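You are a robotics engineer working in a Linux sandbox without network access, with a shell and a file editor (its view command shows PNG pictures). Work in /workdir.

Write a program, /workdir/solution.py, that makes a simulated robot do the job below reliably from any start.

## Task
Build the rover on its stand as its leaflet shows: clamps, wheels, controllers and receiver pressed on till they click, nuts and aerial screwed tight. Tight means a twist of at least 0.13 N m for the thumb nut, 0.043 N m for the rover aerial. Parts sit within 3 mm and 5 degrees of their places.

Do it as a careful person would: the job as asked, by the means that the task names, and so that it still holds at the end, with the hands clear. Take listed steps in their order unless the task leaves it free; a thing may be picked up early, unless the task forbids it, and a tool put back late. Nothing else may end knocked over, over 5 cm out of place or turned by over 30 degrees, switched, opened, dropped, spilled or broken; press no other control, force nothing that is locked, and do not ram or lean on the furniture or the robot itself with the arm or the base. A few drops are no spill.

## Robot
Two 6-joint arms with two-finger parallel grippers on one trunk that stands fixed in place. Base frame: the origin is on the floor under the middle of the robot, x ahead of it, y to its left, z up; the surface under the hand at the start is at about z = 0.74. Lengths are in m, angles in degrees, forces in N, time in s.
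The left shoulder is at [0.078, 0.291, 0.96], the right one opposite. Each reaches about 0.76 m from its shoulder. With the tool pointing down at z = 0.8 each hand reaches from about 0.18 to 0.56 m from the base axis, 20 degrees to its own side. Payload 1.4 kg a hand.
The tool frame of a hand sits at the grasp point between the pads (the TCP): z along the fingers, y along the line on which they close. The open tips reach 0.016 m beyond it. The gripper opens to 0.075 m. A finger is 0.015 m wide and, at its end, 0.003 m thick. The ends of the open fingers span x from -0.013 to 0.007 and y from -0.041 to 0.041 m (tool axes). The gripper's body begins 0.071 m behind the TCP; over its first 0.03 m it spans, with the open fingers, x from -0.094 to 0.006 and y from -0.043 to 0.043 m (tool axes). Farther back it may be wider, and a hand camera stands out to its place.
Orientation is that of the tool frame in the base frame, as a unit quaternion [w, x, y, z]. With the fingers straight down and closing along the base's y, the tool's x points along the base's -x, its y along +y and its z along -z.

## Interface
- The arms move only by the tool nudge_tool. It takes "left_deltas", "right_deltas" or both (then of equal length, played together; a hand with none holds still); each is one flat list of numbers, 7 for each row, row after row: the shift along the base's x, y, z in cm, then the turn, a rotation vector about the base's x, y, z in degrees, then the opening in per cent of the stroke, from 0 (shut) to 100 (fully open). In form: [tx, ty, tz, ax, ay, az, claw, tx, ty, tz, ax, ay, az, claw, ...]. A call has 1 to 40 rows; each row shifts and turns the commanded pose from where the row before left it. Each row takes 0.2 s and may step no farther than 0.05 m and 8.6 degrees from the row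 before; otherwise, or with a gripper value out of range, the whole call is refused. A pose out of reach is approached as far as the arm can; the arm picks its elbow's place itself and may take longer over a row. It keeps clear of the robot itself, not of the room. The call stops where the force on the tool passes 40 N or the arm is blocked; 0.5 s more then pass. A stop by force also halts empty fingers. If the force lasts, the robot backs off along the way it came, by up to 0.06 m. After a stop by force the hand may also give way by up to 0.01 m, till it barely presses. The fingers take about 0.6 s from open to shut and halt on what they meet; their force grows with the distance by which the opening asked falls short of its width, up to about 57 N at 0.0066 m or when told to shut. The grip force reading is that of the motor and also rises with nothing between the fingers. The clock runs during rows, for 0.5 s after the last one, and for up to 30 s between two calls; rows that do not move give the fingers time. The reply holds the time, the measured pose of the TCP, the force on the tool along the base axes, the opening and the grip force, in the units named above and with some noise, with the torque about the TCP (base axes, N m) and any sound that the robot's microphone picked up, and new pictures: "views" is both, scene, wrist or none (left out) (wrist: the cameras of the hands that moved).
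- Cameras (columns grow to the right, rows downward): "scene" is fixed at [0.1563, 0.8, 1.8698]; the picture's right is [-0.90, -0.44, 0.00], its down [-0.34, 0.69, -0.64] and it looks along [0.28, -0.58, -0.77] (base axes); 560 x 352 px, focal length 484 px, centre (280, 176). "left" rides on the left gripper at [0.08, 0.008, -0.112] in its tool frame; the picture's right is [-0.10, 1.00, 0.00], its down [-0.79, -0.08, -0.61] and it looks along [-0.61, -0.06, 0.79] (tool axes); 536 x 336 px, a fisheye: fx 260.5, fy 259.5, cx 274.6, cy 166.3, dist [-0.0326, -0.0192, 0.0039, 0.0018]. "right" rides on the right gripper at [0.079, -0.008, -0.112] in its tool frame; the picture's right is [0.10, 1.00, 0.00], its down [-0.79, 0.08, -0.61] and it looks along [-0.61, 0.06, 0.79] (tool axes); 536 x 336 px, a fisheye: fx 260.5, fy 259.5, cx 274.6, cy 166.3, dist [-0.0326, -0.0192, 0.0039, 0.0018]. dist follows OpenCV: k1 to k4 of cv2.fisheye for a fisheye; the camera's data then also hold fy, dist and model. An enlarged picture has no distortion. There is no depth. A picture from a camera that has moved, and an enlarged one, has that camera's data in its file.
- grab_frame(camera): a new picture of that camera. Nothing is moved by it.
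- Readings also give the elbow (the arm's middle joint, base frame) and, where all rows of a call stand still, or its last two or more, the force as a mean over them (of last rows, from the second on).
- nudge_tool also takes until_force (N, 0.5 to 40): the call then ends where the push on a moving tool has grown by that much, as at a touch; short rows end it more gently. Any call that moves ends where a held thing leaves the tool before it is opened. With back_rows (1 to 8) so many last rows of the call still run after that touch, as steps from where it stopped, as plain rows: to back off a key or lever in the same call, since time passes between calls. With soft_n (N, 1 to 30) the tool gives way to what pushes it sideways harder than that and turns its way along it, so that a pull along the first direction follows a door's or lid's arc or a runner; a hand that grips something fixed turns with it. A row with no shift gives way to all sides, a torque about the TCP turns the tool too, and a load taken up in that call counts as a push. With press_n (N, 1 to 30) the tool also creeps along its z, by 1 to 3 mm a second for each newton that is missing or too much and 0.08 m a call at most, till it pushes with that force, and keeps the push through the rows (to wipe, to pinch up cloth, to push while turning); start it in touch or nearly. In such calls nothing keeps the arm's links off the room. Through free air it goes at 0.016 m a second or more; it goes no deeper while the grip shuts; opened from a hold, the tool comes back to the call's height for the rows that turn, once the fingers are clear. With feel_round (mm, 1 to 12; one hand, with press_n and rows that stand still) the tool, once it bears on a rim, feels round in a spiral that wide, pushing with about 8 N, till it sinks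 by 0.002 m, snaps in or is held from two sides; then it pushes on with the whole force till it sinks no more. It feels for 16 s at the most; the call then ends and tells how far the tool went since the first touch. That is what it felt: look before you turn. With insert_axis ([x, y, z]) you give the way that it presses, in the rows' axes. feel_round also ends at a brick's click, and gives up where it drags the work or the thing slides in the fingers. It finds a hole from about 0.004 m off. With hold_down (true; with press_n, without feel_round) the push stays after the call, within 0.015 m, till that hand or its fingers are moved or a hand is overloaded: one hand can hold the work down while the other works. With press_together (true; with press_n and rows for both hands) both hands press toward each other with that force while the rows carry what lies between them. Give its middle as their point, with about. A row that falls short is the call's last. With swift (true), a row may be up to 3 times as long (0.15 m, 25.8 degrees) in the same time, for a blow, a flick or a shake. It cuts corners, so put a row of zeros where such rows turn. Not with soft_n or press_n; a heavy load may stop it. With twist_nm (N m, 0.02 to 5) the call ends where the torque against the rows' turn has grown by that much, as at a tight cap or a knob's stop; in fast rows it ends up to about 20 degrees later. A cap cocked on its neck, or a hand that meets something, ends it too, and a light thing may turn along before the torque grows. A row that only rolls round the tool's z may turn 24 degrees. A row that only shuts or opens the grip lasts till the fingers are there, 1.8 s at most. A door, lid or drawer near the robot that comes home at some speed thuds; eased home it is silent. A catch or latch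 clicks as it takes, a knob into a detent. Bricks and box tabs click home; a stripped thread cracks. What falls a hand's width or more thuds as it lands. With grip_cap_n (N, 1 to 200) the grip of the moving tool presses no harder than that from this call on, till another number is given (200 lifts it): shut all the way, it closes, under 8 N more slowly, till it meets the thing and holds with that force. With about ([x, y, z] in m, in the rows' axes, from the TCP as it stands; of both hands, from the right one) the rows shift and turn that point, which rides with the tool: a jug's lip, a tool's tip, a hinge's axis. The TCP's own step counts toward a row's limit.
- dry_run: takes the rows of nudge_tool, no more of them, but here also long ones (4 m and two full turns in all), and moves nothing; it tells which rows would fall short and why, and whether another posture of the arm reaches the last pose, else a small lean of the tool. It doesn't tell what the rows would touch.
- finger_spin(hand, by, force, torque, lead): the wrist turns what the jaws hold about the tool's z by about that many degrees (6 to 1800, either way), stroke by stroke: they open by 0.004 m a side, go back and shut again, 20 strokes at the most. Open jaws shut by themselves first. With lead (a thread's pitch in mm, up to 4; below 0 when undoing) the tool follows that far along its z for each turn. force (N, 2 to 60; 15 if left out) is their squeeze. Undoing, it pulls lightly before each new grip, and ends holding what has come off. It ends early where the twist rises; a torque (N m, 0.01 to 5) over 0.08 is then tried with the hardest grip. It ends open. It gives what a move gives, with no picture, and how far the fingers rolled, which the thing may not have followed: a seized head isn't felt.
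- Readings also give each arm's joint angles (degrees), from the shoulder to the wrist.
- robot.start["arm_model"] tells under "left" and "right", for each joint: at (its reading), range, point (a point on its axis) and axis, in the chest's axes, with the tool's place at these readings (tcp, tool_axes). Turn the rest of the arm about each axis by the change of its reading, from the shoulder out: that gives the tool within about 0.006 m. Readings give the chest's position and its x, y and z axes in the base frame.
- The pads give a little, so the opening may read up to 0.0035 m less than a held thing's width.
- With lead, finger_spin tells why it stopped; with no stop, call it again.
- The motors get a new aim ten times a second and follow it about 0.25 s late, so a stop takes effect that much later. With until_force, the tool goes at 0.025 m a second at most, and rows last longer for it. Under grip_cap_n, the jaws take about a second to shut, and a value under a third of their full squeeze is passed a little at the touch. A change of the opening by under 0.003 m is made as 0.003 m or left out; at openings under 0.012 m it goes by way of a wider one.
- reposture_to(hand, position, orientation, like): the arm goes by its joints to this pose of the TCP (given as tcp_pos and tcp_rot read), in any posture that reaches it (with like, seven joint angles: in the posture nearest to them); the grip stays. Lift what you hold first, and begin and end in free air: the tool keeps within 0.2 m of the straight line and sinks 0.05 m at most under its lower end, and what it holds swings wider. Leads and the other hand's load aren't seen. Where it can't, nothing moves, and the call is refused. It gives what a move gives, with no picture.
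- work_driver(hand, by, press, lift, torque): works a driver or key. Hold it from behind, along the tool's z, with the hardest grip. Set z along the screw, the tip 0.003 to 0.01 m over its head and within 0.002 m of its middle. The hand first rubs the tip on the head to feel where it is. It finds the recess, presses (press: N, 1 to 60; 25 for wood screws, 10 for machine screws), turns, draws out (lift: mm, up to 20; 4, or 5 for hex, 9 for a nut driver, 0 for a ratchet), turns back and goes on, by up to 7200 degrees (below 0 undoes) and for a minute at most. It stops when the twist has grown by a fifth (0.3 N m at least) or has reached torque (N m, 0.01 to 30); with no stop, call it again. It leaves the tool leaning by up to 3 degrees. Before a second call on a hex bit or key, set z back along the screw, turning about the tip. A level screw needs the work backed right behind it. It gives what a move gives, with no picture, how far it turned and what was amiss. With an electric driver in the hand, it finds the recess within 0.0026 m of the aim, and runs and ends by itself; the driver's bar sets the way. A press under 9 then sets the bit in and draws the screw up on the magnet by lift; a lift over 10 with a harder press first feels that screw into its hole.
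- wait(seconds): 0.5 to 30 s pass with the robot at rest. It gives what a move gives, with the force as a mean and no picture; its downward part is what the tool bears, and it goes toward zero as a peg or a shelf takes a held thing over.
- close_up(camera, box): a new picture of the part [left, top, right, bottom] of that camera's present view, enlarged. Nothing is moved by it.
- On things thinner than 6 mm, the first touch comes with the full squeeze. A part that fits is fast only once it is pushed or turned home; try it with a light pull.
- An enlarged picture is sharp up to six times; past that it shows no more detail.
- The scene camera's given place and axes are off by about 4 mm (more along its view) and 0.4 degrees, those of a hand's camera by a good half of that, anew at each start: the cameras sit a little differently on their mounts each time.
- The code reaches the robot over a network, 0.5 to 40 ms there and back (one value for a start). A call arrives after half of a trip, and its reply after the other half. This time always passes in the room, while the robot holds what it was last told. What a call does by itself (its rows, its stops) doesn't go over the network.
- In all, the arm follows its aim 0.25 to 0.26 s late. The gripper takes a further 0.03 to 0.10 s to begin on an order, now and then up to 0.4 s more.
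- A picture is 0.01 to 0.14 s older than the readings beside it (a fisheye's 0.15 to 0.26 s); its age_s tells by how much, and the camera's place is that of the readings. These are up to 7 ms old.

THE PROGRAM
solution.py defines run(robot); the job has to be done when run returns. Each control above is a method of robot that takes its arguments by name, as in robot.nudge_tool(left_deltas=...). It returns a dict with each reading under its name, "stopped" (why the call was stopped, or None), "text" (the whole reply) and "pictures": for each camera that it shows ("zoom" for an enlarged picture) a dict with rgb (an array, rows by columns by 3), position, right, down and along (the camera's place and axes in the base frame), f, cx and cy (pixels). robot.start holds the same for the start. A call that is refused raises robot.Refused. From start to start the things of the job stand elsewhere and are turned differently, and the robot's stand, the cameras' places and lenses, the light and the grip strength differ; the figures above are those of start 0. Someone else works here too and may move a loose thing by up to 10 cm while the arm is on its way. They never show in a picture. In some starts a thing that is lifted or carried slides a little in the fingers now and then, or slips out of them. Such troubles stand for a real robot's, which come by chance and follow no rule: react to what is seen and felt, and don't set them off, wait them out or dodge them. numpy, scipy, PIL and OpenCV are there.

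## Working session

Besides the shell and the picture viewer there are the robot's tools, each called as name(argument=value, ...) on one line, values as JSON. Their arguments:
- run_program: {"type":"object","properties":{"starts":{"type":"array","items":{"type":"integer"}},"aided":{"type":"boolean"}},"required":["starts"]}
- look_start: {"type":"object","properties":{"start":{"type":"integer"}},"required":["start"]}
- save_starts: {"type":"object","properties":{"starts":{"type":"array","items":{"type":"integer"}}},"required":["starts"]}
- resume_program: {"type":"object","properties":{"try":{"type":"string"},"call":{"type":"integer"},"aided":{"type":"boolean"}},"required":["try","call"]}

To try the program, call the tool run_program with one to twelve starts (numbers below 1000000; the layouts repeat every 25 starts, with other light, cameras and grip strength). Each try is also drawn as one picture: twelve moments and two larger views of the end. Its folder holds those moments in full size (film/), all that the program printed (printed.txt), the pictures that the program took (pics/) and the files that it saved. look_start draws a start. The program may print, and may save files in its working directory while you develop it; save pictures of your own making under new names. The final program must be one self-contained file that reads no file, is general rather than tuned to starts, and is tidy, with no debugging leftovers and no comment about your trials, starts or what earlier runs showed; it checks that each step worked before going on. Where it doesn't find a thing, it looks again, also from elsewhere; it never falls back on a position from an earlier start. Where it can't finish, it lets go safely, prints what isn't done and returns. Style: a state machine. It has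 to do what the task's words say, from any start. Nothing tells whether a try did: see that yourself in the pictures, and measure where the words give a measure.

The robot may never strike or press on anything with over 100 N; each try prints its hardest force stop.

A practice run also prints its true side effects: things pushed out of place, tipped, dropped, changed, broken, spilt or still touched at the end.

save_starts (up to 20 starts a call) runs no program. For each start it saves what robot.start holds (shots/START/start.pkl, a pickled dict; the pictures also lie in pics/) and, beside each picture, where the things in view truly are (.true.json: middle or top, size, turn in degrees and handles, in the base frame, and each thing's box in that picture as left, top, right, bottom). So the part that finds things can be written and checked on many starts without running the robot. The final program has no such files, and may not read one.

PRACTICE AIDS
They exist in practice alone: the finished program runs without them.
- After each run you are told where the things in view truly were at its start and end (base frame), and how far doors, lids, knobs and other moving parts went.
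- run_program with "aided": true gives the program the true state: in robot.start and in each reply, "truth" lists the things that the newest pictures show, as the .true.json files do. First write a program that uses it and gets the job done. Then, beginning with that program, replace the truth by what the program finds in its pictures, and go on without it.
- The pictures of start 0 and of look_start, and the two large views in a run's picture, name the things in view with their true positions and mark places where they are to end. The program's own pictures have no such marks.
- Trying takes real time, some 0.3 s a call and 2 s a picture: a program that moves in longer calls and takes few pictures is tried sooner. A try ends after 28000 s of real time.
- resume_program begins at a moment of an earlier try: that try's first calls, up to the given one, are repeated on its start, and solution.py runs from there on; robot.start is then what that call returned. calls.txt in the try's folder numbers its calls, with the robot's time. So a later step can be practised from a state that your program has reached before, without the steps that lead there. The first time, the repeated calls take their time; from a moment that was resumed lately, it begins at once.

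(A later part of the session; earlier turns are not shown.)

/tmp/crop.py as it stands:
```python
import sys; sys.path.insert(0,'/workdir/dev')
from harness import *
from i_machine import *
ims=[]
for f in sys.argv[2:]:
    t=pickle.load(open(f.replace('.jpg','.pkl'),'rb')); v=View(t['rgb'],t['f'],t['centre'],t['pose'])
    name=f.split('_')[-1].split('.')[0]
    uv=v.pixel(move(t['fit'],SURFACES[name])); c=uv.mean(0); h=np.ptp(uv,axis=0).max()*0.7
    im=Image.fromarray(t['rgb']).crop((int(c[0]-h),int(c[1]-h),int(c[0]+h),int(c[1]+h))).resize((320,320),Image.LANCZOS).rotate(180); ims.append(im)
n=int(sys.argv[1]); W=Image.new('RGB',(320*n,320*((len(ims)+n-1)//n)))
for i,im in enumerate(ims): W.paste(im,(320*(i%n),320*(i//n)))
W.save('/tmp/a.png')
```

run_program(starts=[12,13,14,15,16,17,18,19,20,21,22,23])

```text
start 12: the program ran to its end; ended at 2227 s after 1269 calls; force stops 0; side effects: none; picture: runs/032_start12/film.png
truly, at the start (base frame, m): gear motor middle [0.438, 0.152, 0.75], turned 114.0 degrees; gear motor middle [0.403, -0.222, 0.75], turned 118.0 degrees; gear motor middle [0.543, 0.154, 0.75], turned 85.0 degrees; rover battery middle [0.31, 0.352, 0.749], turned -16.0 degrees; rover deck middle [0.376, -0.413, 0.747], turned 20.0 degrees; rover wheel middle [0.481, 0.226, 0.772], turned 114.0 degrees; rover wheel middle [0.532, -0.301, 0.772], turned 93.0 degrees; rover wheel middle [0.481, 0.278, 0.772], turned 114.0 degrees; rover wheel middle [0.52, -0.352, 0.772], turned 93.0 degrees; motor clamp middle [0.771, 0.226, 0.748], turned -82.0 degrees; thumb nut middle [0.334, 0.043, 0.746], turned 150.0 degrees; motor clamp middle [0.409, -0.126, 0.748], turned 168.0 degrees; thumb nut middle [0.561, -0.136,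 0.746], turned -35.0 degrees; motor controller middle [0.479, -0.441, 0.748], turned -132.0 degrees; motor controller middle [0.492, -0.161, 0.748], turned 1.0 degrees; rover receiver middle [0.607, 0.073, 0.747], turned 170.0 degrees
truly, at the end (base frame, m): gear motor middle [0.613, 0.01, 0.783], turned 90.0 degrees; gear motor middle [0.613, -0.06, 0.783], turned 90.0 degrees; gear motor middle [0.489, 0.01, 0.783], turned 89.0 degrees; gear motor middle [0.488, -0.059, 0.783], turned 91.0 degrees; rover battery middle [0.551, -0.024, 0.782], turned -90.0 degrees; rover deck middle [0.55, -0.025, 0.813], turned -90.0 degrees; rover wheel middle [0.613, 0.039, 0.783], turned 178.0 degrees; rover wheel middle [0.612, -0.088, 0.783], turned 0.0 degrees; rover wheel middle [0.489, 0.039, 0.783], turned 0.0 degrees; rover wheel middle [0.488, -0.088, 0.783], turned 1.0 degrees; motor clamp middle [0.488, -0.025, 0.792], turned 89.0 degrees; thumb nut middle [0.507, -0.025, 0.815], turned 50.0 degrees; motor clamp middle [0.612, -0.024, 0.792], turned 90.0 degrees; thumb nut middle [0.594, -0.025, 0.815], turned -66.0 degrees; motor controller middle [0.534, -0.025, 0.818], turned -89.0 degrees; motor controller middle [0.566, -0.025, 0.818], turned -90.0 degrees
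The rover is built.

start 13: the program ran to its end; ended at 2783 s after 1541 calls; force stops 0; side effects: none; picture: runs/032_start13/film.png
truly, at the start (base frame, m): gear motor middle [0.342, -0.068, 0.75], turned 101.0 degrees; gear motor middle [0.571, -0.25, 0.75], turned 87.0 degrees; gear motor middle [0.644, -0.025, 0.75], turned 59.0 degrees; gear motor middle [0.432, -0.31, 0.75], turned 88.0 degrees; rover battery middle [0.356, 0.067, 0.749], turned -147.0 degrees; rover deck middle [0.609, -0.597, 0.747], turned 78.0 degrees; rover wheel middle [0.483, 0.134, 0.772], turned 110.0 degrees; rover wheel middle [0.514, -0.393, 0.772], turned 111.0 degrees; rover wheel middle [0.485, 0.186, 0.772], turned 110.0 degrees; rover wheel middle [0.519, -0.445, 0.772], turned 111.0 degrees; motor clamp middle [0.602, 0.222, 0.751], turned 100.0 degrees; thumb nut middle [0.635, 0.043, 0.746], turned 83.0 degrees; motor clamp middle [0.346, -0.367, 0.748], turned 20.0 degrees; thumb nut middle [0.471, -0.233, 0.746], turned -85.0 degrees; motor controller middle [0.732, -0.396, 0.748], turned -107.0 degrees; motor controller middle [0.41, -0.129, 0.748], turned -107.0 degrees
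truly, at the end (base frame, m): gear motor middle [0.488, -0.091, 0.783], turned 92.0 degrees; gear motor middle [0.613, -0.159, 0.783], turned 90.0 degrees; gear motor middle [0.489, -0.161, 0.783], turned -179.0 degrees; gear motor middle [0.612, -0.089, 0.783], turned 1.0 degrees; rover battery middle [0.55, -0.125, 0.782], turned 91.0 degrees; rover deck middle [0.55, -0.126, 0.813], turned -89.0 degrees; rover wheel middle [0.611, -0.06, 0.783], turned 1.0 degrees; rover wheel middle [0.489, -0.189, 0.783], turned 2.0 degrees; rover wheel middle [0.487, -0.062, 0.783], turned -179.0 degrees; rover wheel middle [0.613, -0.187, 0.783], turned 1.0 degrees; motor clamp middle [0.488, -0.126, 0.792], turned -91.0 degrees; thumb nut middle [0.507, -0.125, 0.815], turned 44.0 degrees; motor clamp middle [0.612, -0.124, 0.792], turned 90.0 degrees; thumb nut middle [0.594, -0.124, 0.815], turned -128.0 degrees; motor controller middle [0.534, -0.126, 0.818], turned -89.0 degrees; motor controller middle [0.566, -0.125, 0.818], turned -89.0 degrees
Setback: the fingers missed the clamp
Setback: the fingers missed the clamp
Setback: the clamp sits badly in the fingers
SKIPPED 16 receiver
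The rover is built.

start 14: the program ran to its end; ended at 2112 s after 1240 calls; force stops 0; side effects: none; picture: runs/032_start14/film.png
truly, at the start (base frame, m): gear motor middle [0.365, 0.114, 0.75], turned 124.0 degrees; gear motor middle [0.392, -0.136, 0.75], turned 114.0 degrees; gear motor middle [0.528, 0.185, 0.75], turned 61.0 degrees; gear motor middle [0.487, -0.094, 0.75], turned 100.0 degrees; rover battery middle [0.394, 0.011, 0.749], turned 163.0 degrees; rover deck middle [0.676, -0.443, 0.747], turned 36.0 degrees; rover wheel middle [0.527, 0.287, 0.772], turned 115.0 degrees; rover wheel middle [0.477, -0.22, 0.772], turned 105.0 degrees; rover wheel middle [0.525, 0.339, 0.772], turned 115.0 degrees; rover wheel middle [0.477, -0.272, 0.772], turned 105.0 degrees; motor clamp middle [0.351, 0.22, 0.748], turned -105.0 degrees; thumb nut middle [0.466, 0.231, 0.746], turned 99.0 degrees; motor clamp middle [0.679, -0.29, 0.748], turned -129.0 degrees; thumb nut middle [0.587, -0.121, 0.746], turned 31.0 degrees; motor controller middle [0.412, -0.068, 0.748], turned 88.0 degrees; motor controller middle [0.612, -0.061, 0.748], turned 150.0 degrees
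truly, at the end (base frame, m): gear motor middle [0.612, 0.061, 0.783], turned 91.0 degrees; gear motor middle [0.613, -0.008, 0.783], turned 90.0 degrees; gear motor middle [0.488, 0.059, 0.783], turned 92.0 degrees; gear motor middle [0.489, -0.01, 0.783], turned 89.0 degrees; rover battery middle [0.55, 0.026, 0.782], turned 91.0 degrees; rover deck middle [0.549, 0.025, 0.813], turned -89.0 degrees; rover wheel middle [0.487, 0.088, 0.783], turned -180.0 degrees; rover wheel middle [0.613, -0.037, 0.783], turned 179.0 degrees; rover wheel middle [0.612, 0.089, 0.783], turned 179.0 degrees; rover wheel middle [0.489, -0.039, 0.783], turned 179.0 degrees; motor clamp middle [0.612, 0.026, 0.792], turned 91.0 degrees; thumb nut middle [0.594, 0.026, 0.815], turned 148.0 degrees; motor clamp middle [0.488, 0.025, 0.792], turned 93.0 degrees; thumb nut middle [0.507, 0.025, 0.815], turned 47.0 degrees; motor controller middle [0.565, 0.025, 0.818], turned 92.0 degrees; motor controller middle [0.533, 0.025, 0.818], turned 91.0 degrees
Setback: the battery does not go into its seat
The rover is built.

start 15: the program ran to its end; ended at 1867 s after 1073 calls; force stops 0; side effects: none; picture: runs/032_start15/film.png
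truly, at the start (base frame, m): gear motor middle [0.47, 0.085, 0.75], turned 71.0 degrees; gear motor middle [0.457, -0.29, 0.75], turned 90.0 degrees; gear motor middle [0.616, 0.064, 0.75], turned 65.0 degrees; gear motor middle [0.553, -0.249, 0.75], turned 68.0 degrees; rover battery middle [0.37, 0.017, 0.749], turned -28.0 degrees; rover deck middle [0.382, -0.438, 0.747], turned 137.0 degrees; rover wheel middle [0.527, 0.187, 0.772], turned 111.0 degrees; rover wheel middle [0.56, -0.355, 0.772], turned 107.0 degrees; rover wheel middle [0.529, 0.239, 0.772], turned 111.0 degrees; rover wheel middle [0.561, -0.407, 0.772], turned 107.0 degrees; motor clamp middle [0.644, 0.125, 0.748], turned -179.0 degrees; thumb nut middle [0.445, 0.404, 0.746], turned 44.0 degrees; motor clamp middle [0.375, -0.122, 0.748], turned -5.0 degrees; thumb nut middle [0.62, -0.183, 0.746], turned 131.0 degrees; motor controller middle [0.384, -0.296, 0.748], turned -148.0 degrees; motor controller middle [0.689, -0.215, 0.748], turned -89.0 degrees
truly, at the end (base frame, m): gear motor middle [0.488, -0.04, 0.783], turned 93.0 degrees; gear motor middle [0.612, -0.04, 0.783], turned 0.0 degrees; gear motor middle [0.487, -0.109, 0.783], turned 180.0 degrees; gear motor middle [0.611, -0.109, 0.783], turned 87.0 degrees; rover battery middle [0.55, -0.075, 0.782], turned -90.0 degrees; rover deck middle [0.55, -0.075, 0.813], turned -90.0 degrees; rover wheel middle [0.612, -0.012, 0.783], turned 180.0 degrees; rover wheel middle [0.487, -0.138, 0.783], turned 2.0 degrees; rover wheel middle [0.488, -0.011, 0.783], turned 178.0 degrees; rover wheel middle [0.612, -0.138, 0.783], turned 1.0 degrees; motor clamp middle [0.612, -0.075, 0.792], turned 90.0 degrees; thumb nut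 middle [0.506, -0.074, 0.815], turned 65.0 degrees; motor clamp middle [0.488, -0.074, 0.792], turned 90.0 degrees; thumb nut middle [0.593, -0.075, 0.815], turned 132.0 degrees; motor controller middle [0.566, -0.075, 0.818], turned -90.0 degrees; motor controller middle [0.534, -0.075, 0.818], turned -90.0 degrees
The rover is built.

start 16: the program ran to its end; ended at 2937 s after 1894 calls; force stops 0; side effects: none; picture: runs/032_start16/film.png
truly, at the start (base frame, m): gear motor middle [0.488, -0.019, 0.75], turned 86.0 degrees; gear motor middle [0.395, -0.32, 0.75], turned 103.0 degrees; gear motor middle [0.594, -0.058, 0.75], turned 125.0 degrees; gear motor middle [0.493, -0.378, 0.75], turned 89.0 degrees; rover battery middle [0.601, -0.251, 0.749], turned 9.0 degrees; rover deck middle [0.567, -0.665, 0.747], turned 22.0 degrees; rover wheel middle [0.498, 0.087, 0.772], turned 121.0 degrees; rover wheel middle [0.494, -0.447, 0.772], turned 101.0 degrees; rover wheel middle [0.491, 0.139, 0.772], turned 121.0 degrees; rover wheel middle [0.491, -0.499, 0.772], turned 101.0 degrees; motor clamp middle [0.328, -0.077, 0.748], turned -8.0 degrees; thumb nut middle [0.365, 0.257, 0.746], turned 91.0 degrees; motor clamp middle [0.641, -0.342, 0.748], turned -38.0 degrees; thumb nut middle [0.394, -0.214, 0.746], turned 70.0 degrees; motor controller middle [0.458, -0.272, 0.748], turned -140.0 degrees; motor controller middle [0.534, -0.283, 0.748], turned 105.0 degrees
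truly, at the end (base frame, m): gear motor middle [0.487, -0.209, 0.783], turned -95.0 degrees; gear motor middle [0.611, -0.21, 0.783], turned 85.0 degrees; gear motor middle [0.612, -0.14, 0.783], turned 93.0 degrees; gear motor middle [0.488, -0.14, 0.783], turned -86.0 degrees; rover battery middle [0.645, -0.239, 0.749], turned 7.0 degrees; rover deck middle [0.549, -0.175, 0.813], turned -89.0 degrees; rover wheel middle [0.612, -0.112, 0.783], turned 175.0 degrees; rover wheel middle [0.611, -0.238, 0.783], turned -1.0 degrees; rover wheel middle [0.488, -0.111, 0.783], turned 6.0 degrees; rover wheel middle [0.487, -0.237, 0.783], turned 0.0 degrees; motor clamp middle [0.488, -0.174, 0.792], turned 90.0 degrees; thumb nut middle [0.506, -0.175, 0.815], turned -19.0 degrees; motor clamp middle [0.612, -0.176, 0.792], turned 89.0 degrees; thumb nut middle [0.593, -0.175, 0.815], turned -8.0 degrees; motor controller middle [0.533, -0.175, 0.818], turned -89.0 degrees; motor controller middle [0.565, -0.175, 0.818], turned 89.0 degrees
Setback: the wheel does not go into its seat
Setback: the wheel does not go into its seat
Setback: the fingers missed the battery
Setback: the fingers missed the battery
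Setback: the fingers missed the battery
Setback: the fingers missed the battery
SKIPPED 10 battery
The rover is built.

start 17: the program ran to its end; ended at 1961 s after 1130 calls; force stops 0; side effects: none; picture: runs/032_start17/film.png
truly, at the start (base frame, m): gear motor middle [0.405, 0.046, 0.75], turned 71.0 degrees; gear motor middle [0.483, -0.242, 0.75], turned 91.0 degrees; gear motor middle [0.548, 0.034, 0.75], turned 125.0 degrees; gear motor middle [0.528, -0.292, 0.75], turned 70.0 degrees; rover battery middle [0.628, 0.281, 0.749], turned -164.0 degrees; rover deck middle [0.56, -0.605, 0.747], turned -26.0 degrees; rover wheel middle [0.49, 0.143, 0.772], turned 113.0 degrees; rover wheel middle [0.482, -0.378, 0.772], turned 105.0 degrees; rover wheel middle [0.49, 0.195, 0.772], turned 113.0 degrees; rover wheel middle [0.481, -0.43, 0.772], turned 105.0 degrees; motor clamp middle [0.372, -0.175, 0.748], turned 175.0 degrees; thumb nut middle [0.409, 0.216, 0.746], turned -155.0 degrees; motor clamp middle [0.628, -0.387, 0.752], turned 165.0 degrees; thumb nut middle [0.587, -0.298, 0.746], turned -7.0 degrees; motor controller middle [0.5, -0.056, 0.748], turned -115.0 degrees; motor controller middle [0.637, -0.231, 0.748], turned 169.0 degrees
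truly, at the end (base frame, m): gear motor middle [0.488, -0.09, 0.783], turned 90.0 degrees; gear motor middle [0.488, -0.16, 0.783], turned 90.0 degrees; gear motor middle [0.612, -0.09, 0.783], turned 91.0 degrees; gear motor middle [0.613, -0.16, 0.783], turned 90.0 degrees; rover battery middle [0.55, -0.125, 0.782], turned 90.0 degrees; rover deck middle [0.55, -0.125, 0.813], turned -91.0 degrees; rover wheel middle [0.612, -0.062, 0.783], turned 180.0 degrees; rover wheel middle [0.488, -0.188, 0.783], turned 171.0 degrees; rover wheel middle [0.488, -0.061, 0.783], turned 179.0 degrees; rover wheel middle [0.613, -0.188, 0.783], turned 174.0 degrees; motor clamp middle [0.612, -0.125, 0.792], turned 90.0 degrees; thumb nut middle [0.507, -0.125, 0.815], turned 148.0 degrees; motor clamp middle [0.488, -0.125, 0.792], turned 91.0 degrees; thumb nut middle [0.594, -0.125, 0.815], turned -47.0 degrees; motor controller middle [0.566, -0.125, 0.818], turned -91.0 degrees; motor controller middle [0.534, -0.125, 0.818], turned -91.0 degrees
The rover is built.

start 18: the program ran to its end; ended at 2047 s after 1173 calls; force stops 0; side effects: none; picture: runs/032_start18/film.png
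truly, at the start (base frame, m): gear motor middle [0.403, 0.03, 0.75], turned 95.0 degrees; gear motor middle [0.391, -0.177, 0.75], turned 82.0 degrees; gear motor middle [0.49, 0.097, 0.75], turned 58.0 degrees; gear motor middle [0.495, -0.182, 0.75], turned 57.0 degrees; rover battery middle [0.581, 0.087, 0.749], turned 172.0 degrees; rover deck middle [0.729, -0.501, 0.747], turned -118.0 degrees; rover wheel middle [0.492, 0.207, 0.772], turned 111.0 degrees; rover wheel middle [0.451, -0.343, 0.772], turned 114.0 degrees; rover wheel middle [0.494, 0.259, 0.772], turned 111.0 degrees; rover wheel middle [0.459, -0.394, 0.772], turned 114.0 degrees; motor clamp middle [0.702, 0.263, 0.748], turned 21.0 degrees; thumb nut middle [0.669, 0.323, 0.746], turned 60.0 degrees; motor clamp middle [0.583, -0.184, 0.748], turned -108.0 degrees; thumb nut middle [0.264, -0.169, 0.746], turned -8.0 degrees; motor controller middle [0.474, 0.015, 0.748], turned 0.0 degrees; motor controller middle [0.647, -0.283, 0.748], turned 89.0 degrees
truly, at the end (base frame, m): gear motor middle [0.612, -0.039, 0.783], turned 90.0 degrees; gear motor middle [0.489, -0.11, 0.783], turned 90.0 degrees; gear motor middle [0.489, -0.04, 0.783], turned 90.0 degrees; gear motor middle [0.613, -0.109, 0.783], turned 91.0 degrees; rover battery middle [0.551, -0.075, 0.782], turned 90.0 degrees; rover deck middle [0.55, -0.075, 0.813], turned -90.0 degrees; rover wheel middle [0.612, -0.011, 0.783], turned 180.0 degrees; rover wheel middle [0.489, -0.138, 0.783], turned 6.0 degrees; rover wheel middle [0.488, -0.011, 0.783], turned 177.0 degrees; rover wheel middle [0.613, -0.137, 0.783], turned 1.0 degrees; motor clamp middle [0.488, -0.075, 0.792], turned 90.0 degrees; thumb nut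 middle [0.507, -0.075, 0.815], turned -16.0 degrees; motor clamp middle [0.612, -0.074, 0.792], turned 90.0 degrees; thumb nut middle [0.594, -0.074, 0.815], turned 85.0 degrees; motor controller middle [0.534, -0.075, 0.818], turned -90.0 degrees; motor controller middle [0.566, -0.075, 0.818], turned 90.0 degrees
The rover is built.

start 19: the program ran to its end; ended at 2020 s after 1101 calls; force stops 0; side effects: none; picture: runs/032_start19/film.png
truly, at the start (base frame, m): gear motor middle [0.405, -0.067, 0.75], turned 86.0 degrees; gear motor middle [0.344, -0.22, 0.75], turned 85.0 degrees; gear motor middle [0.558, 0.015, 0.75], turned 108.0 degrees; gear motor middle [0.439, -0.275, 0.75], turned 54.0 degrees; rover battery middle [0.654, -0.071, 0.749], turned -82.0 degrees; rover deck middle [0.519, -0.66, 0.747], turned 53.0 degrees; rover wheel middle [0.506, 0.097, 0.772], turned 115.0 degrees; rover wheel middle [0.503, -0.451, 0.772], turned 107.0 degrees; rover wheel middle [0.505, 0.149, 0.772], turned 115.0 degrees; rover wheel middle [0.504, -0.503, 0.772], turned 107.0 degrees; motor clamp middle [0.385, 0.087, 0.748], turned -130.0 degrees; thumb nut middle [0.497, -0.072, 0.746], turned 51.0 degrees; motor clamp middle [0.73, -0.463, 0.748], turned -103.0 degrees; thumb nut middle [0.541, -0.332, 0.746], turned 38.0 degrees; motor controller middle [0.315, -0.454, 0.748], turned -130.0 degrees; motor controller middle [0.656, -0.342, 0.748], turned -143.0 degrees
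truly, at the end (base frame, m): gear motor middle [0.613, -0.14, 0.783], turned 90.0 degrees; gear motor middle [0.612, -0.21, 0.783], turned 88.0 degrees; gear motor middle [0.489, -0.139, 0.783], turned 90.0 degrees; gear motor middle [0.488, -0.209, 0.783], turned 89.0 degrees; rover battery middle [0.55, -0.174, 0.782], turned -91.0 degrees; rover deck middle [0.55, -0.175, 0.813], turned -90.0 degrees; rover wheel middle [0.489, -0.111, 0.783], turned 171.0 degrees; rover wheel middle [0.613, -0.112, 0.783], turned -1.0 degrees; rover wheel middle [0.487, -0.237, 0.783], turned -1.0 degrees; rover wheel middle [0.611, -0.239, 0.783], turned 0.0 degrees; motor clamp middle [0.612, -0.176, 0.792], turned 89.0 degrees; thumb nut middle [0.507, -0.174, 0.815], turned 0.0 degrees; motor clamp middle [0.488, -0.174, 0.792], turned 90.0 degrees; thumb nut middle [0.594, -0.175, 0.815], turned 83.0 degrees; motor controller middle [0.566, -0.175, 0.818], turned -90.0 degrees; motor controller middle [0.534, -0.175, 0.818], turned -91.0 degrees
Setback: the right arm stopped in row 4 (right hand): the held thing left the tool; the commanded pose is now the measured one
The rover is built.

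start 20: the program ran to its end; ended at 2222 s after 1277 calls; force stops 0; side effects: none; picture: runs/032_start20/film.png
truly, at the start (base frame, m): gear motor middle [0.462, 0.112, 0.75], turned 72.0 degrees; gear motor middle [0.455, -0.192, 0.75], turned 88.0 degrees; gear motor middle [0.573, 0.097, 0.75], turned 102.0 degrees; gear motor middle [0.61, -0.229, 0.75], turned 74.0 degrees; rover battery middle [0.386, -0.094, 0.749], turned 5.0 degrees; rover deck middle [0.404, -0.54, 0.747], turned 48.0 degrees; rover wheel middle [0.489, 0.19, 0.772], turned 119.0 degrees; rover wheel middle [0.46, -0.356, 0.772], turned 114.0 degrees; rover wheel middle [0.483, 0.241, 0.772], turned 119.0 degrees; rover wheel middle [0.468, -0.407, 0.772], turned 114.0 degrees; motor clamp middle [0.651, 0.032, 0.748], turned -61.0 degrees; thumb nut middle [0.315, 0.026, 0.746], turned -8.0 degrees; motor clamp middle [0.687, -0.42, 0.748], turned 164.0 degrees; thumb nut middle [0.516, -0.211, 0.746], turned -89.0 degrees; motor controller middle [0.473, 0.041, 0.748], turned -9.0 degrees; motor controller middle [0.581, 0.035, 0.748], turned 85.0 degrees
truly, at the end (base frame, m): gear motor middle [0.488, -0.039, 0.783], turned 91.0 degrees; gear motor middle [0.613, -0.041, 0.783], turned -1.0 degrees; gear motor middle [0.487, -0.109, 0.783], turned -92.0 degrees; gear motor middle [0.612, -0.11, 0.783], turned 88.0 degrees; rover battery middle [0.55, -0.075, 0.782], turned 89.0 degrees; rover deck middle [0.551, -0.076, 0.813], turned -91.0 degrees; rover wheel middle [0.613, -0.012, 0.783], turned 7.0 degrees; rover wheel middle [0.487, -0.137, 0.783], turned 0.0 degrees; rover wheel middle [0.488, -0.01, 0.783], turned 179.0 degrees;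 rover wheel middle [0.611, -0.139, 0.783], turned 0.0 degrees; motor clamp middle [0.488, -0.074, 0.792], turned 88.0 degrees; thumb nut middle [0.506, -0.074, 0.815], turned -132.0 degrees; motor clamp middle [0.612, -0.076, 0.793], turned 89.0 degrees; thumb nut middle [0.593, -0.075, 0.815], turned -23.0 degrees; motor controller middle [0.535, -0.075, 0.818], turned -91.0 degrees; motor controller middle [0.567, -0.076, 0.818], turned 89.0 degrees
Setback: the battery does not go into its seat
The rover is built.

start 21: the program ran to its end; ended at 2218 s after 1327 calls; force stops 0; side effects: none; picture: runs/032_start21/film.png
truly, at the start (base frame, m): gear motor middle [0.449, 0.112, 0.75], turned 52.0 degrees; gear motor middle [0.586, -0.199, 0.75], turned 115.0 degrees; gear motor middle [0.53, 0.099, 0.75], turned 122.0 degrees; gear motor middle [0.505, -0.134, 0.75], turned 55.0 degrees; rover battery middle [0.373, 0.072, 0.749], turned 29.0 degrees; rover deck middle [0.492, -0.5, 0.747], turned -128.0 degrees; rover wheel middle [0.478, 0.254, 0.772], turned 116.0 degrees; rover wheel middle [0.474, -0.274, 0.772], turned 102.0 degrees; rover wheel middle [0.475, 0.306, 0.772], turned 116.0 degrees; rover wheel middle [0.471, -0.326, 0.772], turned 102.0 degrees; motor clamp middle [0.656, 0.144, 0.748], turned 74.0 degrees; thumb nut middle [0.466, 0.167, 0.746], turned 6.0 degrees; motor clamp middle [0.628, -0.295, 0.751], turned -29.0 degrees; thumb nut middle [0.372, -0.119, 0.746], turned 70.0 degrees; motor controller middle [0.591, -0.134, 0.748], turned -108.0 degrees; motor controller middle [0.603, 0.058, 0.748], turned -8.0 degrees
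truly, at the end (base frame, m): gear motor middle [0.488, 0.01, 0.783], turned 90.0 degrees; gear motor middle [0.489, -0.06, 0.783], turned 90.0 degrees; gear motor middle [0.613, 0.01, 0.783], turned 90.0 degrees; gear motor middle [0.612, -0.06, 0.783], turned 90.0 degrees; rover battery middle [0.55, -0.025, 0.782], turned -90.0 degrees; rover deck middle [0.55, -0.026, 0.813], turned -90.0 degrees; rover wheel middle [0.613, 0.038, 0.783], turned 179.0 degrees; rover wheel middle [0.612, -0.089, 0.783], turned 0.0 degrees; rover wheel middle [0.488, 0.038, 0.783], turned 180.0 degrees; rover wheel middle [0.488, -0.089, 0.783], turned 2.0 degrees; motor clamp middle [0.489, -0.025, 0.792], turned 88.0 degrees; thumb nut middle [0.594, -0.025, 0.815], turned -77.0 degrees; motor clamp middle [0.613, -0.025, 0.792], turned 91.0 degrees; thumb nut middle [0.507, -0.025, 0.815], turned 7.0 degrees; motor controller middle [0.566, -0.026, 0.818], turned -90.0 degrees; motor controller middle [0.534, -0.026, 0.818], turned -90.0 degrees
The rover is built.

start 22: the program ran to its end; ended at 1832 s after 977 calls; force stops 0; side effects: none; picture: runs/032_start22/film.png
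truly, at the start (base frame, m): gear motor middle [0.409, -0.027, 0.75], turned 79.0 degrees; gear motor middle [0.555, -0.315, 0.75], turned 130.0 degrees; gear motor middle [0.506, 0.012, 0.75], turned 82.0 degrees; gear motor middle [0.464, -0.342, 0.75], turned 104.0 degrees; rover battery middle [0.334, -0.103, 0.749], turned -161.0 degrees; rover deck middle [0.388, -0.576, 0.747], turned -97.0 degrees; rover wheel middle [0.479, 0.098, 0.772], turned 112.0 degrees; rover wheel middle [0.469, -0.433, 0.772], turned 107.0 degrees; rover wheel middle [0.48, 0.15, 0.772], turned 112.0 degrees; rover wheel middle [0.47, -0.485, 0.772], turned 107.0 degrees; motor clamp middle [0.607, -0.002, 0.748], turned -136.0 degrees; thumb nut middle [0.378, 0.219, 0.746], turned -92.0 degrees; motor clamp middle [0.334, -0.213, 0.748], turned -54.0 degrees; thumb nut middle [0.377, -0.658, 0.746], turned 65.0 degrees; motor controller middle [0.211, -0.427, 0.748], turned -112.0 degrees; motor controller middle [0.354, -0.314, 0.748], turned 118.0 degrees
truly, at the end (base frame, m): gear motor middle [0.562, -0.14, 0.783], turned 90.0 degrees; gear motor middle [0.438, -0.141, 0.783], turned -91.0 degrees; gear motor middle [0.438, -0.211, 0.783], turned -88.0 degrees; gear motor middle [0.562, -0.209, 0.783], turned 92.0 degrees; rover battery middle [0.5, -0.175, 0.782], turned 91.0 degrees; rover deck middle [0.5, -0.175, 0.813], turned -90.0 degrees; rover wheel middle [0.562, -0.111, 0.783], turned 176.0 degrees; rover wheel middle [0.563, -0.238, 0.783], turned 1.0 degrees; rover wheel middle [0.437, -0.113, 0.783], turned 179.0 degrees; rover wheel middle [0.439, -0.239, 0.783], turned 178.0 degrees; motor clamp middle [0.438, -0.176, 0.792], turned 89.0 degrees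; thumb nut middle [0.457, -0.176, 0.815], turned -176.0 degrees; motor clamp middle [0.562, -0.175, 0.792], turned 90.0 degrees; thumb nut middle [0.544, -0.175, 0.815], turned 88.0 degrees; motor controller middle [0.211, -0.427, 0.748], turned -112.0 degrees; motor controller middle [0.516, -0.175, 0.818], turned 91.0 degrees
SKIPPED 15 controller
The rover is built.

start 23: the program ran to its end; ended at 2060 s after 1156 calls; force stops 0; side effects: none; picture: runs/032_start23/film.png
truly, at the start (base frame, m): gear motor middle [0.485, 0.077, 0.75], turned 101.0 degrees; gear motor middle [0.483, -0.162, 0.75], turned 77.0 degrees; gear motor middle [0.533, 0.154, 0.75], turned 79.0 degrees; gear motor middle [0.638, -0.204, 0.75], turned 115.0 degrees; rover battery middle [0.319, 0.248, 0.749], turned -119.0 degrees; rover deck middle [0.481, -0.416, 0.747], turned 85.0 degrees; rover wheel middle [0.522, 0.237, 0.772], turned 118.0 degrees; rover wheel middle [0.53, -0.276, 0.772], turned 101.0 degrees; rover wheel middle [0.517, 0.289, 0.772], turned 118.0 degrees; rover wheel middle [0.526, -0.328, 0.772], turned 101.0 degrees; motor clamp middle [0.586, 0.101, 0.748], turned 90.0 degrees; thumb nut middle [0.365, -0.022, 0.746], turned -133.0 degrees; motor clamp middle [0.401, -0.236, 0.748], turned 22.0 degrees; thumb nut middle [0.629, -0.112, 0.746], turned -36.0 degrees; motor controller middle [0.641, 0.047, 0.748], turned -98.0 degrees; motor controller middle [0.547, -0.148, 0.748], turned 110.0 degrees
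truly, at the end (base frame, m): gear motor middle [0.613, 0.011, 0.783], turned 89.0 degrees; gear motor middle [0.613, -0.059, 0.783], turned 91.0 degrees; gear motor middle [0.489, 0.01, 0.783], turned 89.0 degrees; gear motor middle [0.488, -0.06, 0.783], turned 91.0 degrees; rover battery middle [0.551, -0.025, 0.782], turned 90.0 degrees; rover deck middle [0.55, -0.025, 0.813], turned -90.0 degrees; rover wheel middle [0.612, 0.039, 0.783], turned 180.0 degrees; rover wheel middle [0.613, -0.087, 0.783], turned 179.0 degrees; rover wheel middle [0.489, 0.039, 0.783], turned 179.0 degrees; rover wheel middle [0.489, -0.088, 0.783], turned 1.0 degrees; motor clamp middle [0.489, -0.025, 0.792], turned 90.0 degrees; thumb nut middle [0.507, -0.025, 0.815], turned 142.0 degrees; motor clamp middle [0.613, -0.024, 0.792], turned 91.0 degrees; thumb nut middle [0.594, -0.024, 0.815], turned -3.0 degrees; motor controller middle [0.534, -0.025, 0.818], turned -89.0 degrees; motor controller middle [0.566, -0.025, 0.818], turned 90.0 degrees
The rover is built.
```

```bash
cd /workdir; cat /tmp/s.sh; cat /tmp/l.sh; W=170 bash /tmp/s.sh 032 13 16 | head -80
```

```text
#!/bin/bash
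# s.sh run start seat [pattern]
awk -v s="$3" '/STATE/{p=($5==s)} p' /workdir/runs/$1_start$2/log.txt | grep -E "${4:-.}" | sed 's/  */ /g' | cut -c1-${W:-150}
# l.sh run start from to : list traces
ls /workdir/runs/$1_start$2/tr/*.jpg | awk -F/ -v a=$3 -v b=$4 '{n=substr($NF,1,4)+0; if(n>=a&&n<=b) print}' | grep "${5:-.}"
[1006 1860s] STATE plan 16 receiver
[1006 1860s] ROUTE left 34.2 staged 0.79 [395.74 145.11 740.05]
[1006 1860s] STATE inspect 16 receiver
[1010 1874s] see receiver found 0.99 sure 0.9 surprise 2.8 moved [ 0.49 -0.12 1.83 0.07 -1.05 -0.57]
[1010 1874s] evidence receiver 1.0 1.0
[1010 1874s] STATE plan 16 receiver
[1010 1874s] ROUTE left 34.2 staged 0.8 [395.81 144.06 739.43]
[1010 1874s] STATE take 16 receiver
[1013 1879s] see receiver found 1.0 sure 0.92 surprise 1.1 moved [ 0.34 0.18 0.04 0.26 -0.2 -0.66]
[1013 1879s] evidence receiver 2.0 1.0
[1015 1883s] grip 33.0 for 34.2 [ 0.02 0.17 -0.17 -1.16 1.35 -0.21]
[1018 1886s] see receiver found 0.91 sure 0.62 surprise 1.0 moved [-0.42 0.47 -0.33 0.24 -0.2 0.4 ]
[1018 1886s] see receiver found 0.91 sure 0.62 surprise 0.4 moved [-0.44 0.44 -0.37 0.24 -0.21 0.41]
[1018 1886s] STATE stage 16 receiver
[1020 1893s] see receiver found 0.99 sure 0.7 surprise 2.5 moved [ 0.54 0.02 -0.28 -0.88 0.57 -0.16]
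[1020 1893s] see receiver found 0.99 sure 0.7 surprise 0.4 moved [-0.09 0.03 0.01 -0.59 0.64 -0.55]
[1025 1900s] STATE plan 16 receiver
[1025 1900s] ROUTE right 34.2 0.74 [357.32 9.61 739.27]
[1025 1900s] STATE inspect 16 receiver
[1028 1909s] see receiver found 0.95 sure 0.9 surprise 3.3 moved [ 0.67 0.18 -0.24 -0.97 2.04 0.82]
[1028 1909s] evidence receiver 2.5 1.0
[1028 1909s] STATE plan 16 receiver
[1028 1909s] ROUTE right 34.2 0.74 [356.35 11.65 740.82]
[1028 1909s] STATE take 16 receiver
[1031 1912s] see receiver found 1.0 sure 0.92 surprise 3.3 moved [0.6 0.3 0.17 0.09 0.18 1.31]
[1031 1912s] evidence receiver 2.5 1.0
[1033 1916s] grip 32.6 for 34.2 [-0.09 0.15 0.1 -0.93 -0.42 -0.43]
[1036 1919s] see receiver found 0.96 sure 0.61 surprise 0.5 moved [-0.1 0. -0.18 -0.14 -0.4 -0.26]
[1036 1919s] see receiver found 0.96 sure 0.61 surprise 0.2 moved [-0.1 -0.02 -0.23 -0.13 -0.41 -0.25]
[1036 1919s] STATE fit 16 receiver
[1038 1924s] see receiver found 0.73 sure 0.45 surprise 0.7 moved [-0.08 -0.13 -0.08 -0.68 -0.07 -0.06]
[1038 1924s] see receiver found 0.74 sure 0.46 surprise 0.4 moved [-0.2 -0.16 -0.09 -0.68 -0.35 0.36]
[1038 1924s] see receiver found 0.87 sure 0.71 surprise 10.5 moved [ 0.89 26.11 -0.39 -2.03 -0.28 -5.1 ]
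[1038 1924s] see chassis found 0.62 sure 0.0 surprise 2.2 moved [ 0.37 -0.71 0.64 0.73 0.09 0.12]
[1038 1924s] see deck found 0.61 sure 0.57 surprise 5.4 moved [-0.04 0.03 -0.14 -0.7 -0.43 0.11]
[1038 1924s] aim 28.98 [-3.52 3.11 0. ] room 17.07 3.99
[1040 1931s] see receiver found 0.87 sure 0.77 surprise 3.3 moved [-0.84 1.91 0.07 0.47 0.09 -0.01]
[1040 1931s] see receiver found 0.86 sure 0.84 surprise 1.6 moved [-0.97 2.92 0.22 0.75 0.11 -0.21]
[1040 1931s] see chassis found 0.61 sure 0.0 surprise 5.1 moved [-0.09 -1.06 1.04 1.81 1.15 0.5 ]
[1040 1931s] see deck found 0.68 sure 0.66 surprise 3.7 moved [ 0.04 -0.05 0.12 -0.34 -0.48 0.1 ]
[1040 1931s] aim 7.08 [-1.01 -2.24 0. ] room 13.98 4.15
[1044 1939s] dipped [ 1.19 2.8 -0.86]
[1045 1940s] cornered [-7.51 -5.41 4.01]
[1046 1942s] flat [ -0.6 0.86 -2.01 -11.11 -5.61 4.86]
[1047 1944s] twisted [-1.12 1.06 -1.69 -8.28 -4.64 4.46]
[1050 1945s] see receiver found 0.81 sure 0.46 surprise 0.2 moved [-0.16 0.17 0.14 0.21 0.1 -0.2 ]
[1050 1945s] see receiver found 0.79 sure 0.44 surprise 1.1 moved [-0.14 5.38 0.16 -0.42 0.09 -1.17]
[1050 1945s] see chassis found 0.58 sure 0.0 surprise 1.5 moved [-0.32 -0.01 0.62 -0.26 1.57 -1.22]
[1050 1945s] see deck found 0.84 sure 0.76 surprise 4.4 moved [ 0.03 -0.02 0.3 -0.5 -0.39 0.01]
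[1050 1945s] aim 6.12 [ 6.99 -10.07 0. ] room 13.83 4.1
[1053 1953s] dipped [-1.68 1.6 -1.1 ]
[1054 1954s] cornered [10.09 -8.22 8.92]
[1055 1956s] flat [-0.92 -1.58 0.94 8.64 -4.71 5.72]
[1056 1958s] twisted [-1.24 -1.73 0.64 8.81 -4.08 4.88]
[1059 1959s] see receiver found 0.81 sure 0.67 surprise 0.2 moved [-0.19 0.12 0.12 0.19 0.04 0.04]
[1059 1959s] see receiver found 0.83 sure 0.68 surprise 0.6 moved [-0.19 4.24 0.33 -0.57 -0.02 -0.55]
[1059 1959s] see chassis found 0.52 sure 0.0 surprise 3.0 moved [-0.13 -0.08 0.02 -0.04 -0.29 -0.72]
[1059 1959s] see deck found 0.82 sure 0.78 surprise 6.5 moved [ 0.05 -0.11 0.31 -0.54 -0.44 0.2 ]
[1059 1959s] aim 5.88 [ 4.18 10.3 0. ] room 13.84 4.14
[1063 1967s] advance -0.08 [ 0.45 -0.1 0. ]
[1066 1969s] see receiver found 0.88 sure 0.65 surprise 3.5 moved [-0.12 -3.78 0.02 0.97 -0.48 -0.49]
[1066 1969s] see receiver found 0.87 sure 0.44 surprise 2.9 moved [ 0.07 -3.82 0.2 -2.48 -0.17 -0.57]
[1066 1969s] see chassis found 0.6 sure 0.0 surprise 0.7 moved [-0.05 -0.01 0.01 -0.2 -0.43 -0.19]
[1066 1969s] see deck found 0.8 sure 0.77 surprise 5.4 moved [ 0.07 -0.03 0.32 -0.62 -0.4 0.03]
[1066 1969s] aim -1.33 [ 1.65 -0.6 0. ] room 17.27 4.22
[1068 1974s] press [ 0. 0. -12.] 0.0 [-0.06 0.41 0.1 -0.94 0.8 -1.16] [-1.2 -1.9 3.7]
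[1069 1977s] press [ 4.78 1.28 -18. ] 0.0 [-0.11 0.26 -0.11 -0.67 0.27 -0.98] [-1.6 -1.9 1.3]
[1070 1980s] press [ 7.27 4.2 -24. ] 0.2 [-0.26 0.41 0.34 -0.56 1.14 -1.17] [0.6 0.5 2.5]
[1071 1982s] press [ 8.49 4.9 -28. ] 0.4 [-0.1 0.42 0.34 -0.6 1.45 -1.39] [-0.4 0.2 4.7]
[1072 1985s] press [ 9.7 5.6 -32. ] 0.6 [-0.06 0.26 0.12 -0.21 1.13 -1.7 ] [-1.8 -0.4 7. ]
[1074 1987s] see receiver found 0.95 sure 0.92 surprise 6.1 moved [-0.31 0.5 0.07 -2.09 -0.24 -1.26]
[1074 1987s] see chassis found 0.46 sure 0.0 surprise 0.6 moved [ 0.09 -0.36 0.21 1.11 1.19 0.14]
[1074 1987s] see deck found 0.61 sure 0.57 surprise 0.7 moved [ 0.01 0.03 0.09 -0.17 -0.1 -0.06]
[1074 1987s] aim -1.9 [-2.66 -0.59 0. ] room 14.03 4.56
[1077 1993s] dipped [-2.45 2.56 -2.02]
[1078 1994s] cornered [ 9.96 -7.44 7.68]
[1079 1996s] flat [-0.83 -1.48 0.85 8.43 -3.66 4.64]
[1080 1998s] twisted [-0.99 -1.68 0.7 8.41 -3.24 3.84]
[1083 1999s] see receiver found 0.84 sure 0.51 surprise 0.1 moved [-0.19 0.2 0.08 0. -0.06 0.06]
[1083 1999s] see receiver found 0.84 sure 0.51 surprise 0.9 moved [ 0.12 -0.36 0.19 2.02 0.2 1.39]
```

View /workdir/runs/032_start13/film.png

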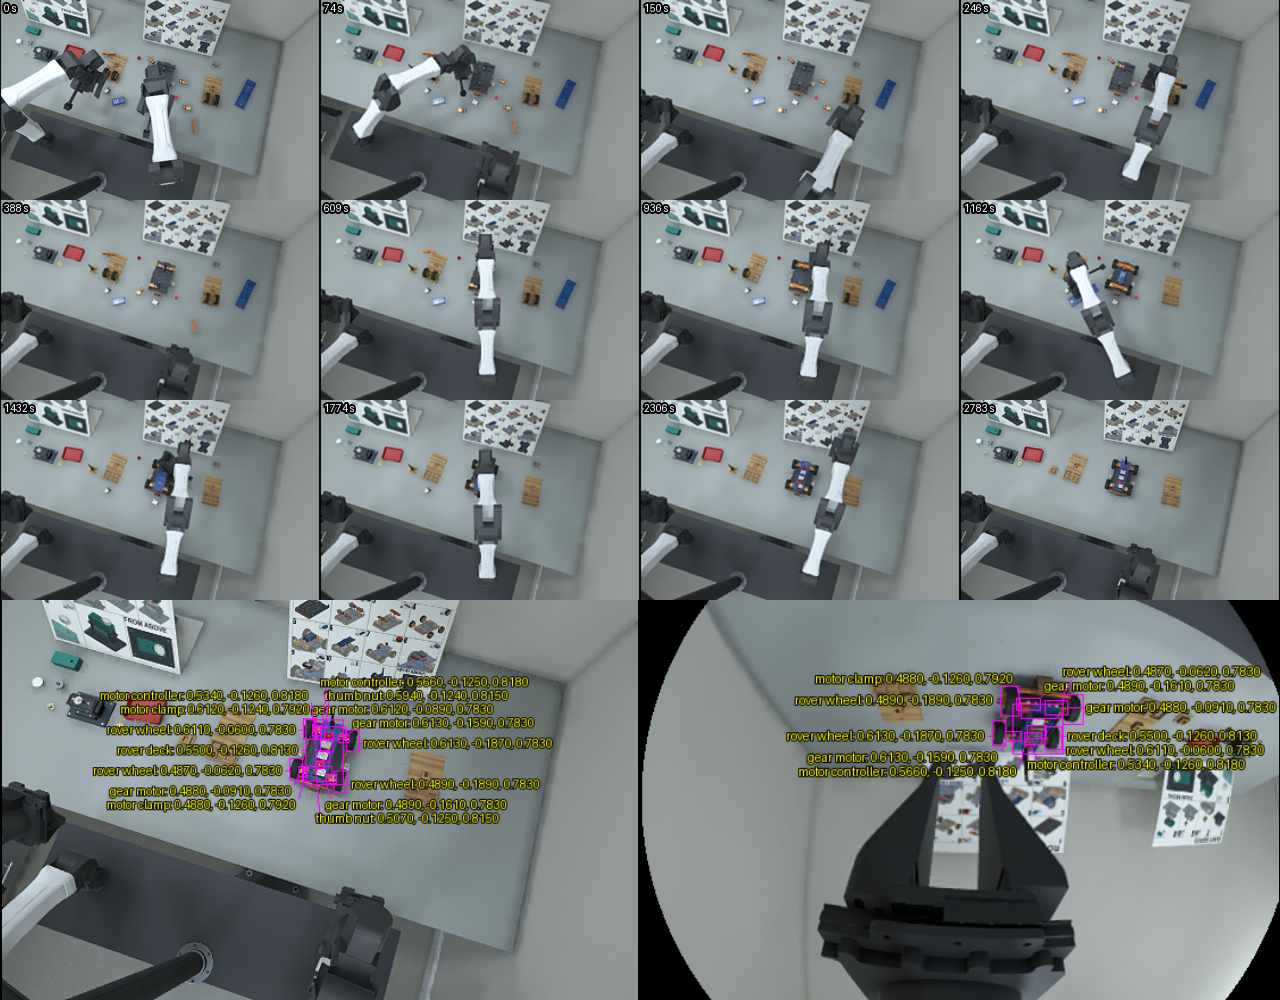

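```bash
cd /workdir; W=130 bash /tmp/s.sh 032 13 16 "STATE|MISFIT|aim|press|TROUBLE|TEXT|grip|twisted|advance|ROUTE" | tail -n +22 | head -120; python /tmp/crop.py 4 $(bash /tmp/l.sh 032 13 1036 1075 receiver | head -12)
```

```text
[1059 1959s] aim 5.88 [ 4.18 10.3 0. ] room 13.84 4.14
[1063 1967s] advance -0.08 [ 0.45 -0.1 0. ]
[1066 1969s] aim -1.33 [ 1.65 -0.6 0. ] room 17.27 4.22
[1068 1974s] press [ 0. 0. -12.] 0.0 [-0.06 0.41 0.1 -0.94 0.8 -1.16] [-1.2 -1.9 3.7]
[1069 1977s] press [ 4.78 1.28 -18. ] 0.0 [-0.11 0.26 -0.11 -0.67 0.27 -0.98] [-1.6 -1.9 1.3]
[1070 1980s] press [ 7.27 4.2 -24. ] 0.2 [-0.26 0.41 0.34 -0.56 1.14 -1.17] [0.6 0.5 2.5]
[1071 1982s] press [ 8.49 4.9 -28. ] 0.4 [-0.1 0.42 0.34 -0.6 1.45 -1.39] [-0.4 0.2 4.7]
[1072 1985s] press [ 9.7 5.6 -32. ] 0.6 [-0.06 0.26 0.12 -0.21 1.13 -1.7 ] [-1.8 -0.4 7. ]
[1074 1987s] aim -1.9 [-2.66 -0.59 0. ] room 14.03 4.56
[1080 1998s] twisted [-0.99 -1.68 0.7 8.41 -3.24 3.84]
[1083 1999s] aim 5.95 [ 6.56 10.41 0. ] room 13.81 4.2
[1090 2012s] twisted [-1.05 0.6 -1.62 -6.36 -4.11 2.32]
[1093 2014s] aim 2.43 [ 4.6 -6.89 0. ] room 14.36 4.34
[1095 2022s] press [ 0. 0. -12.] 0.0 [-0.28 -0.16 -0.09 -1.1 0.92 -1.21] [-1.3 -1.3 3.5]
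[1096 2024s] press [ 5.22 1.4 -18. ] 0.0 [-0.47 0.16 0.27 -0.7 1.04 -1.29] [1.3 2.3 3.8]
[1097 2027s] press [ 8.11 2.17 -24. ] 0.23 [-0.62 0.26 0.31 -0.31 0.93 -1.29] [-3.2 -1.1 3.1]
[1098 2030s] press [ 9.47 2.54 -28. ] 0.43 [-0.68 0.52 0.2 -0.22 0.98 -1.46] [ 0.3 -0.4 8.2]
[1099 2033s] press [ 10.82 2.9 -32. ] 0.64 [-0.53 -0. -0.11 0. 1.09 -1. ] [1.5 0.8 1.3]
[1101 2034s] aim 3.81 [ 6.18 -6.6 0. ] room 14.59 4.22
[1104 2041s] STATE check 16 receiver
[1105 2041s] MISFIT receiver [ 5.66 -6.66 5.31] 0.25 0.75
[1108 2050s] MISFIT receiver [ 6.33 -6.43 5.35] 0.96 0.8
[1108 2050s] STATE plan 16 receiver
[1108 2050s] STATE search 16 receiver
[1110 2080s] STATE plan 16 receiver
[1110 2080s] STATE drag 16 receiver
[1116 2091s] STATE search 16 receiver
[1123 2103s] STATE plan 16 receiver
[1123 2103s] STATE drag 16 receiver
[1129 2113s] STATE search 16 receiver
[1145 2134s] STATE plan 16 receiver
[1145 2134s] STATE drag 16 receiver
[1151 2143s] STATE search 16 receiver
[1158 2156s] STATE plan 16 receiver
[1158 2156s] STATE drag 16 receiver
[1164 2165s] STATE search 16 receiver
[1182 2190s] STATE plan 16 receiver
[1182 2190s] STATE drag 16 receiver
[1196 2218s] STATE plan 16 receiver
[1196 2218s] STATE drag 16 receiver
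[1212 2242s] STATE search 16 receiver
[1222 2261s] STATE plan 16 receiver
[1222 2261s] STATE drag 16 receiver
[1228 2270s] STATE search 16 receiver
[1244 2291s] STATE plan 16 receiver
[1244 2291s] STATE drag 16 receiver
[1251 2302s] STATE search 16 receiver
[1261 2320s] STATE plan 16 receiver
[1261 2320s] STATE drag 16 receiver
[1267 2328s] STATE search 16 receiver
[1283 2349s] STATE plan 16 receiver
[1283 2349s] STATE drag 16 receiver
[1289 2359s] STATE search 16 receiver
[1292 2363s] STATE plan 16 receiver
[1292 2363s] STATE drag 16 receiver
[1299 2372s] STATE search 16 receiver
[1315 2393s] STATE plan 16 receiver
[1315 2393s] STATE drag 16 receiver
[1321 2402s] STATE search 16 receiver
[1327 2414s] STATE plan 16 receiver
[1327 2414s] STATE drag 16 receiver
[1333 2423s] STATE search 16 receiver
[1358 2456s] STATE plan 16 receiver
[1358 2456s] STATE drag 16 receiver
[1364 2466s] STATE search 16 receiver
[1374 2483s] STATE plan 16 receiver
[1374 2483s] STATE drag 16 receiver
[1389 2513s] STATE plan 16 receiver
[1389 2513s] STATE drag 16 receiver
[1405 2544s] STATE search 16 receiver
[1423 2571s] STATE plan 16 receiver
[1423 2571s] STATE finish 16 receiver
[1423 2571s] STATE choose 16 receiver
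```

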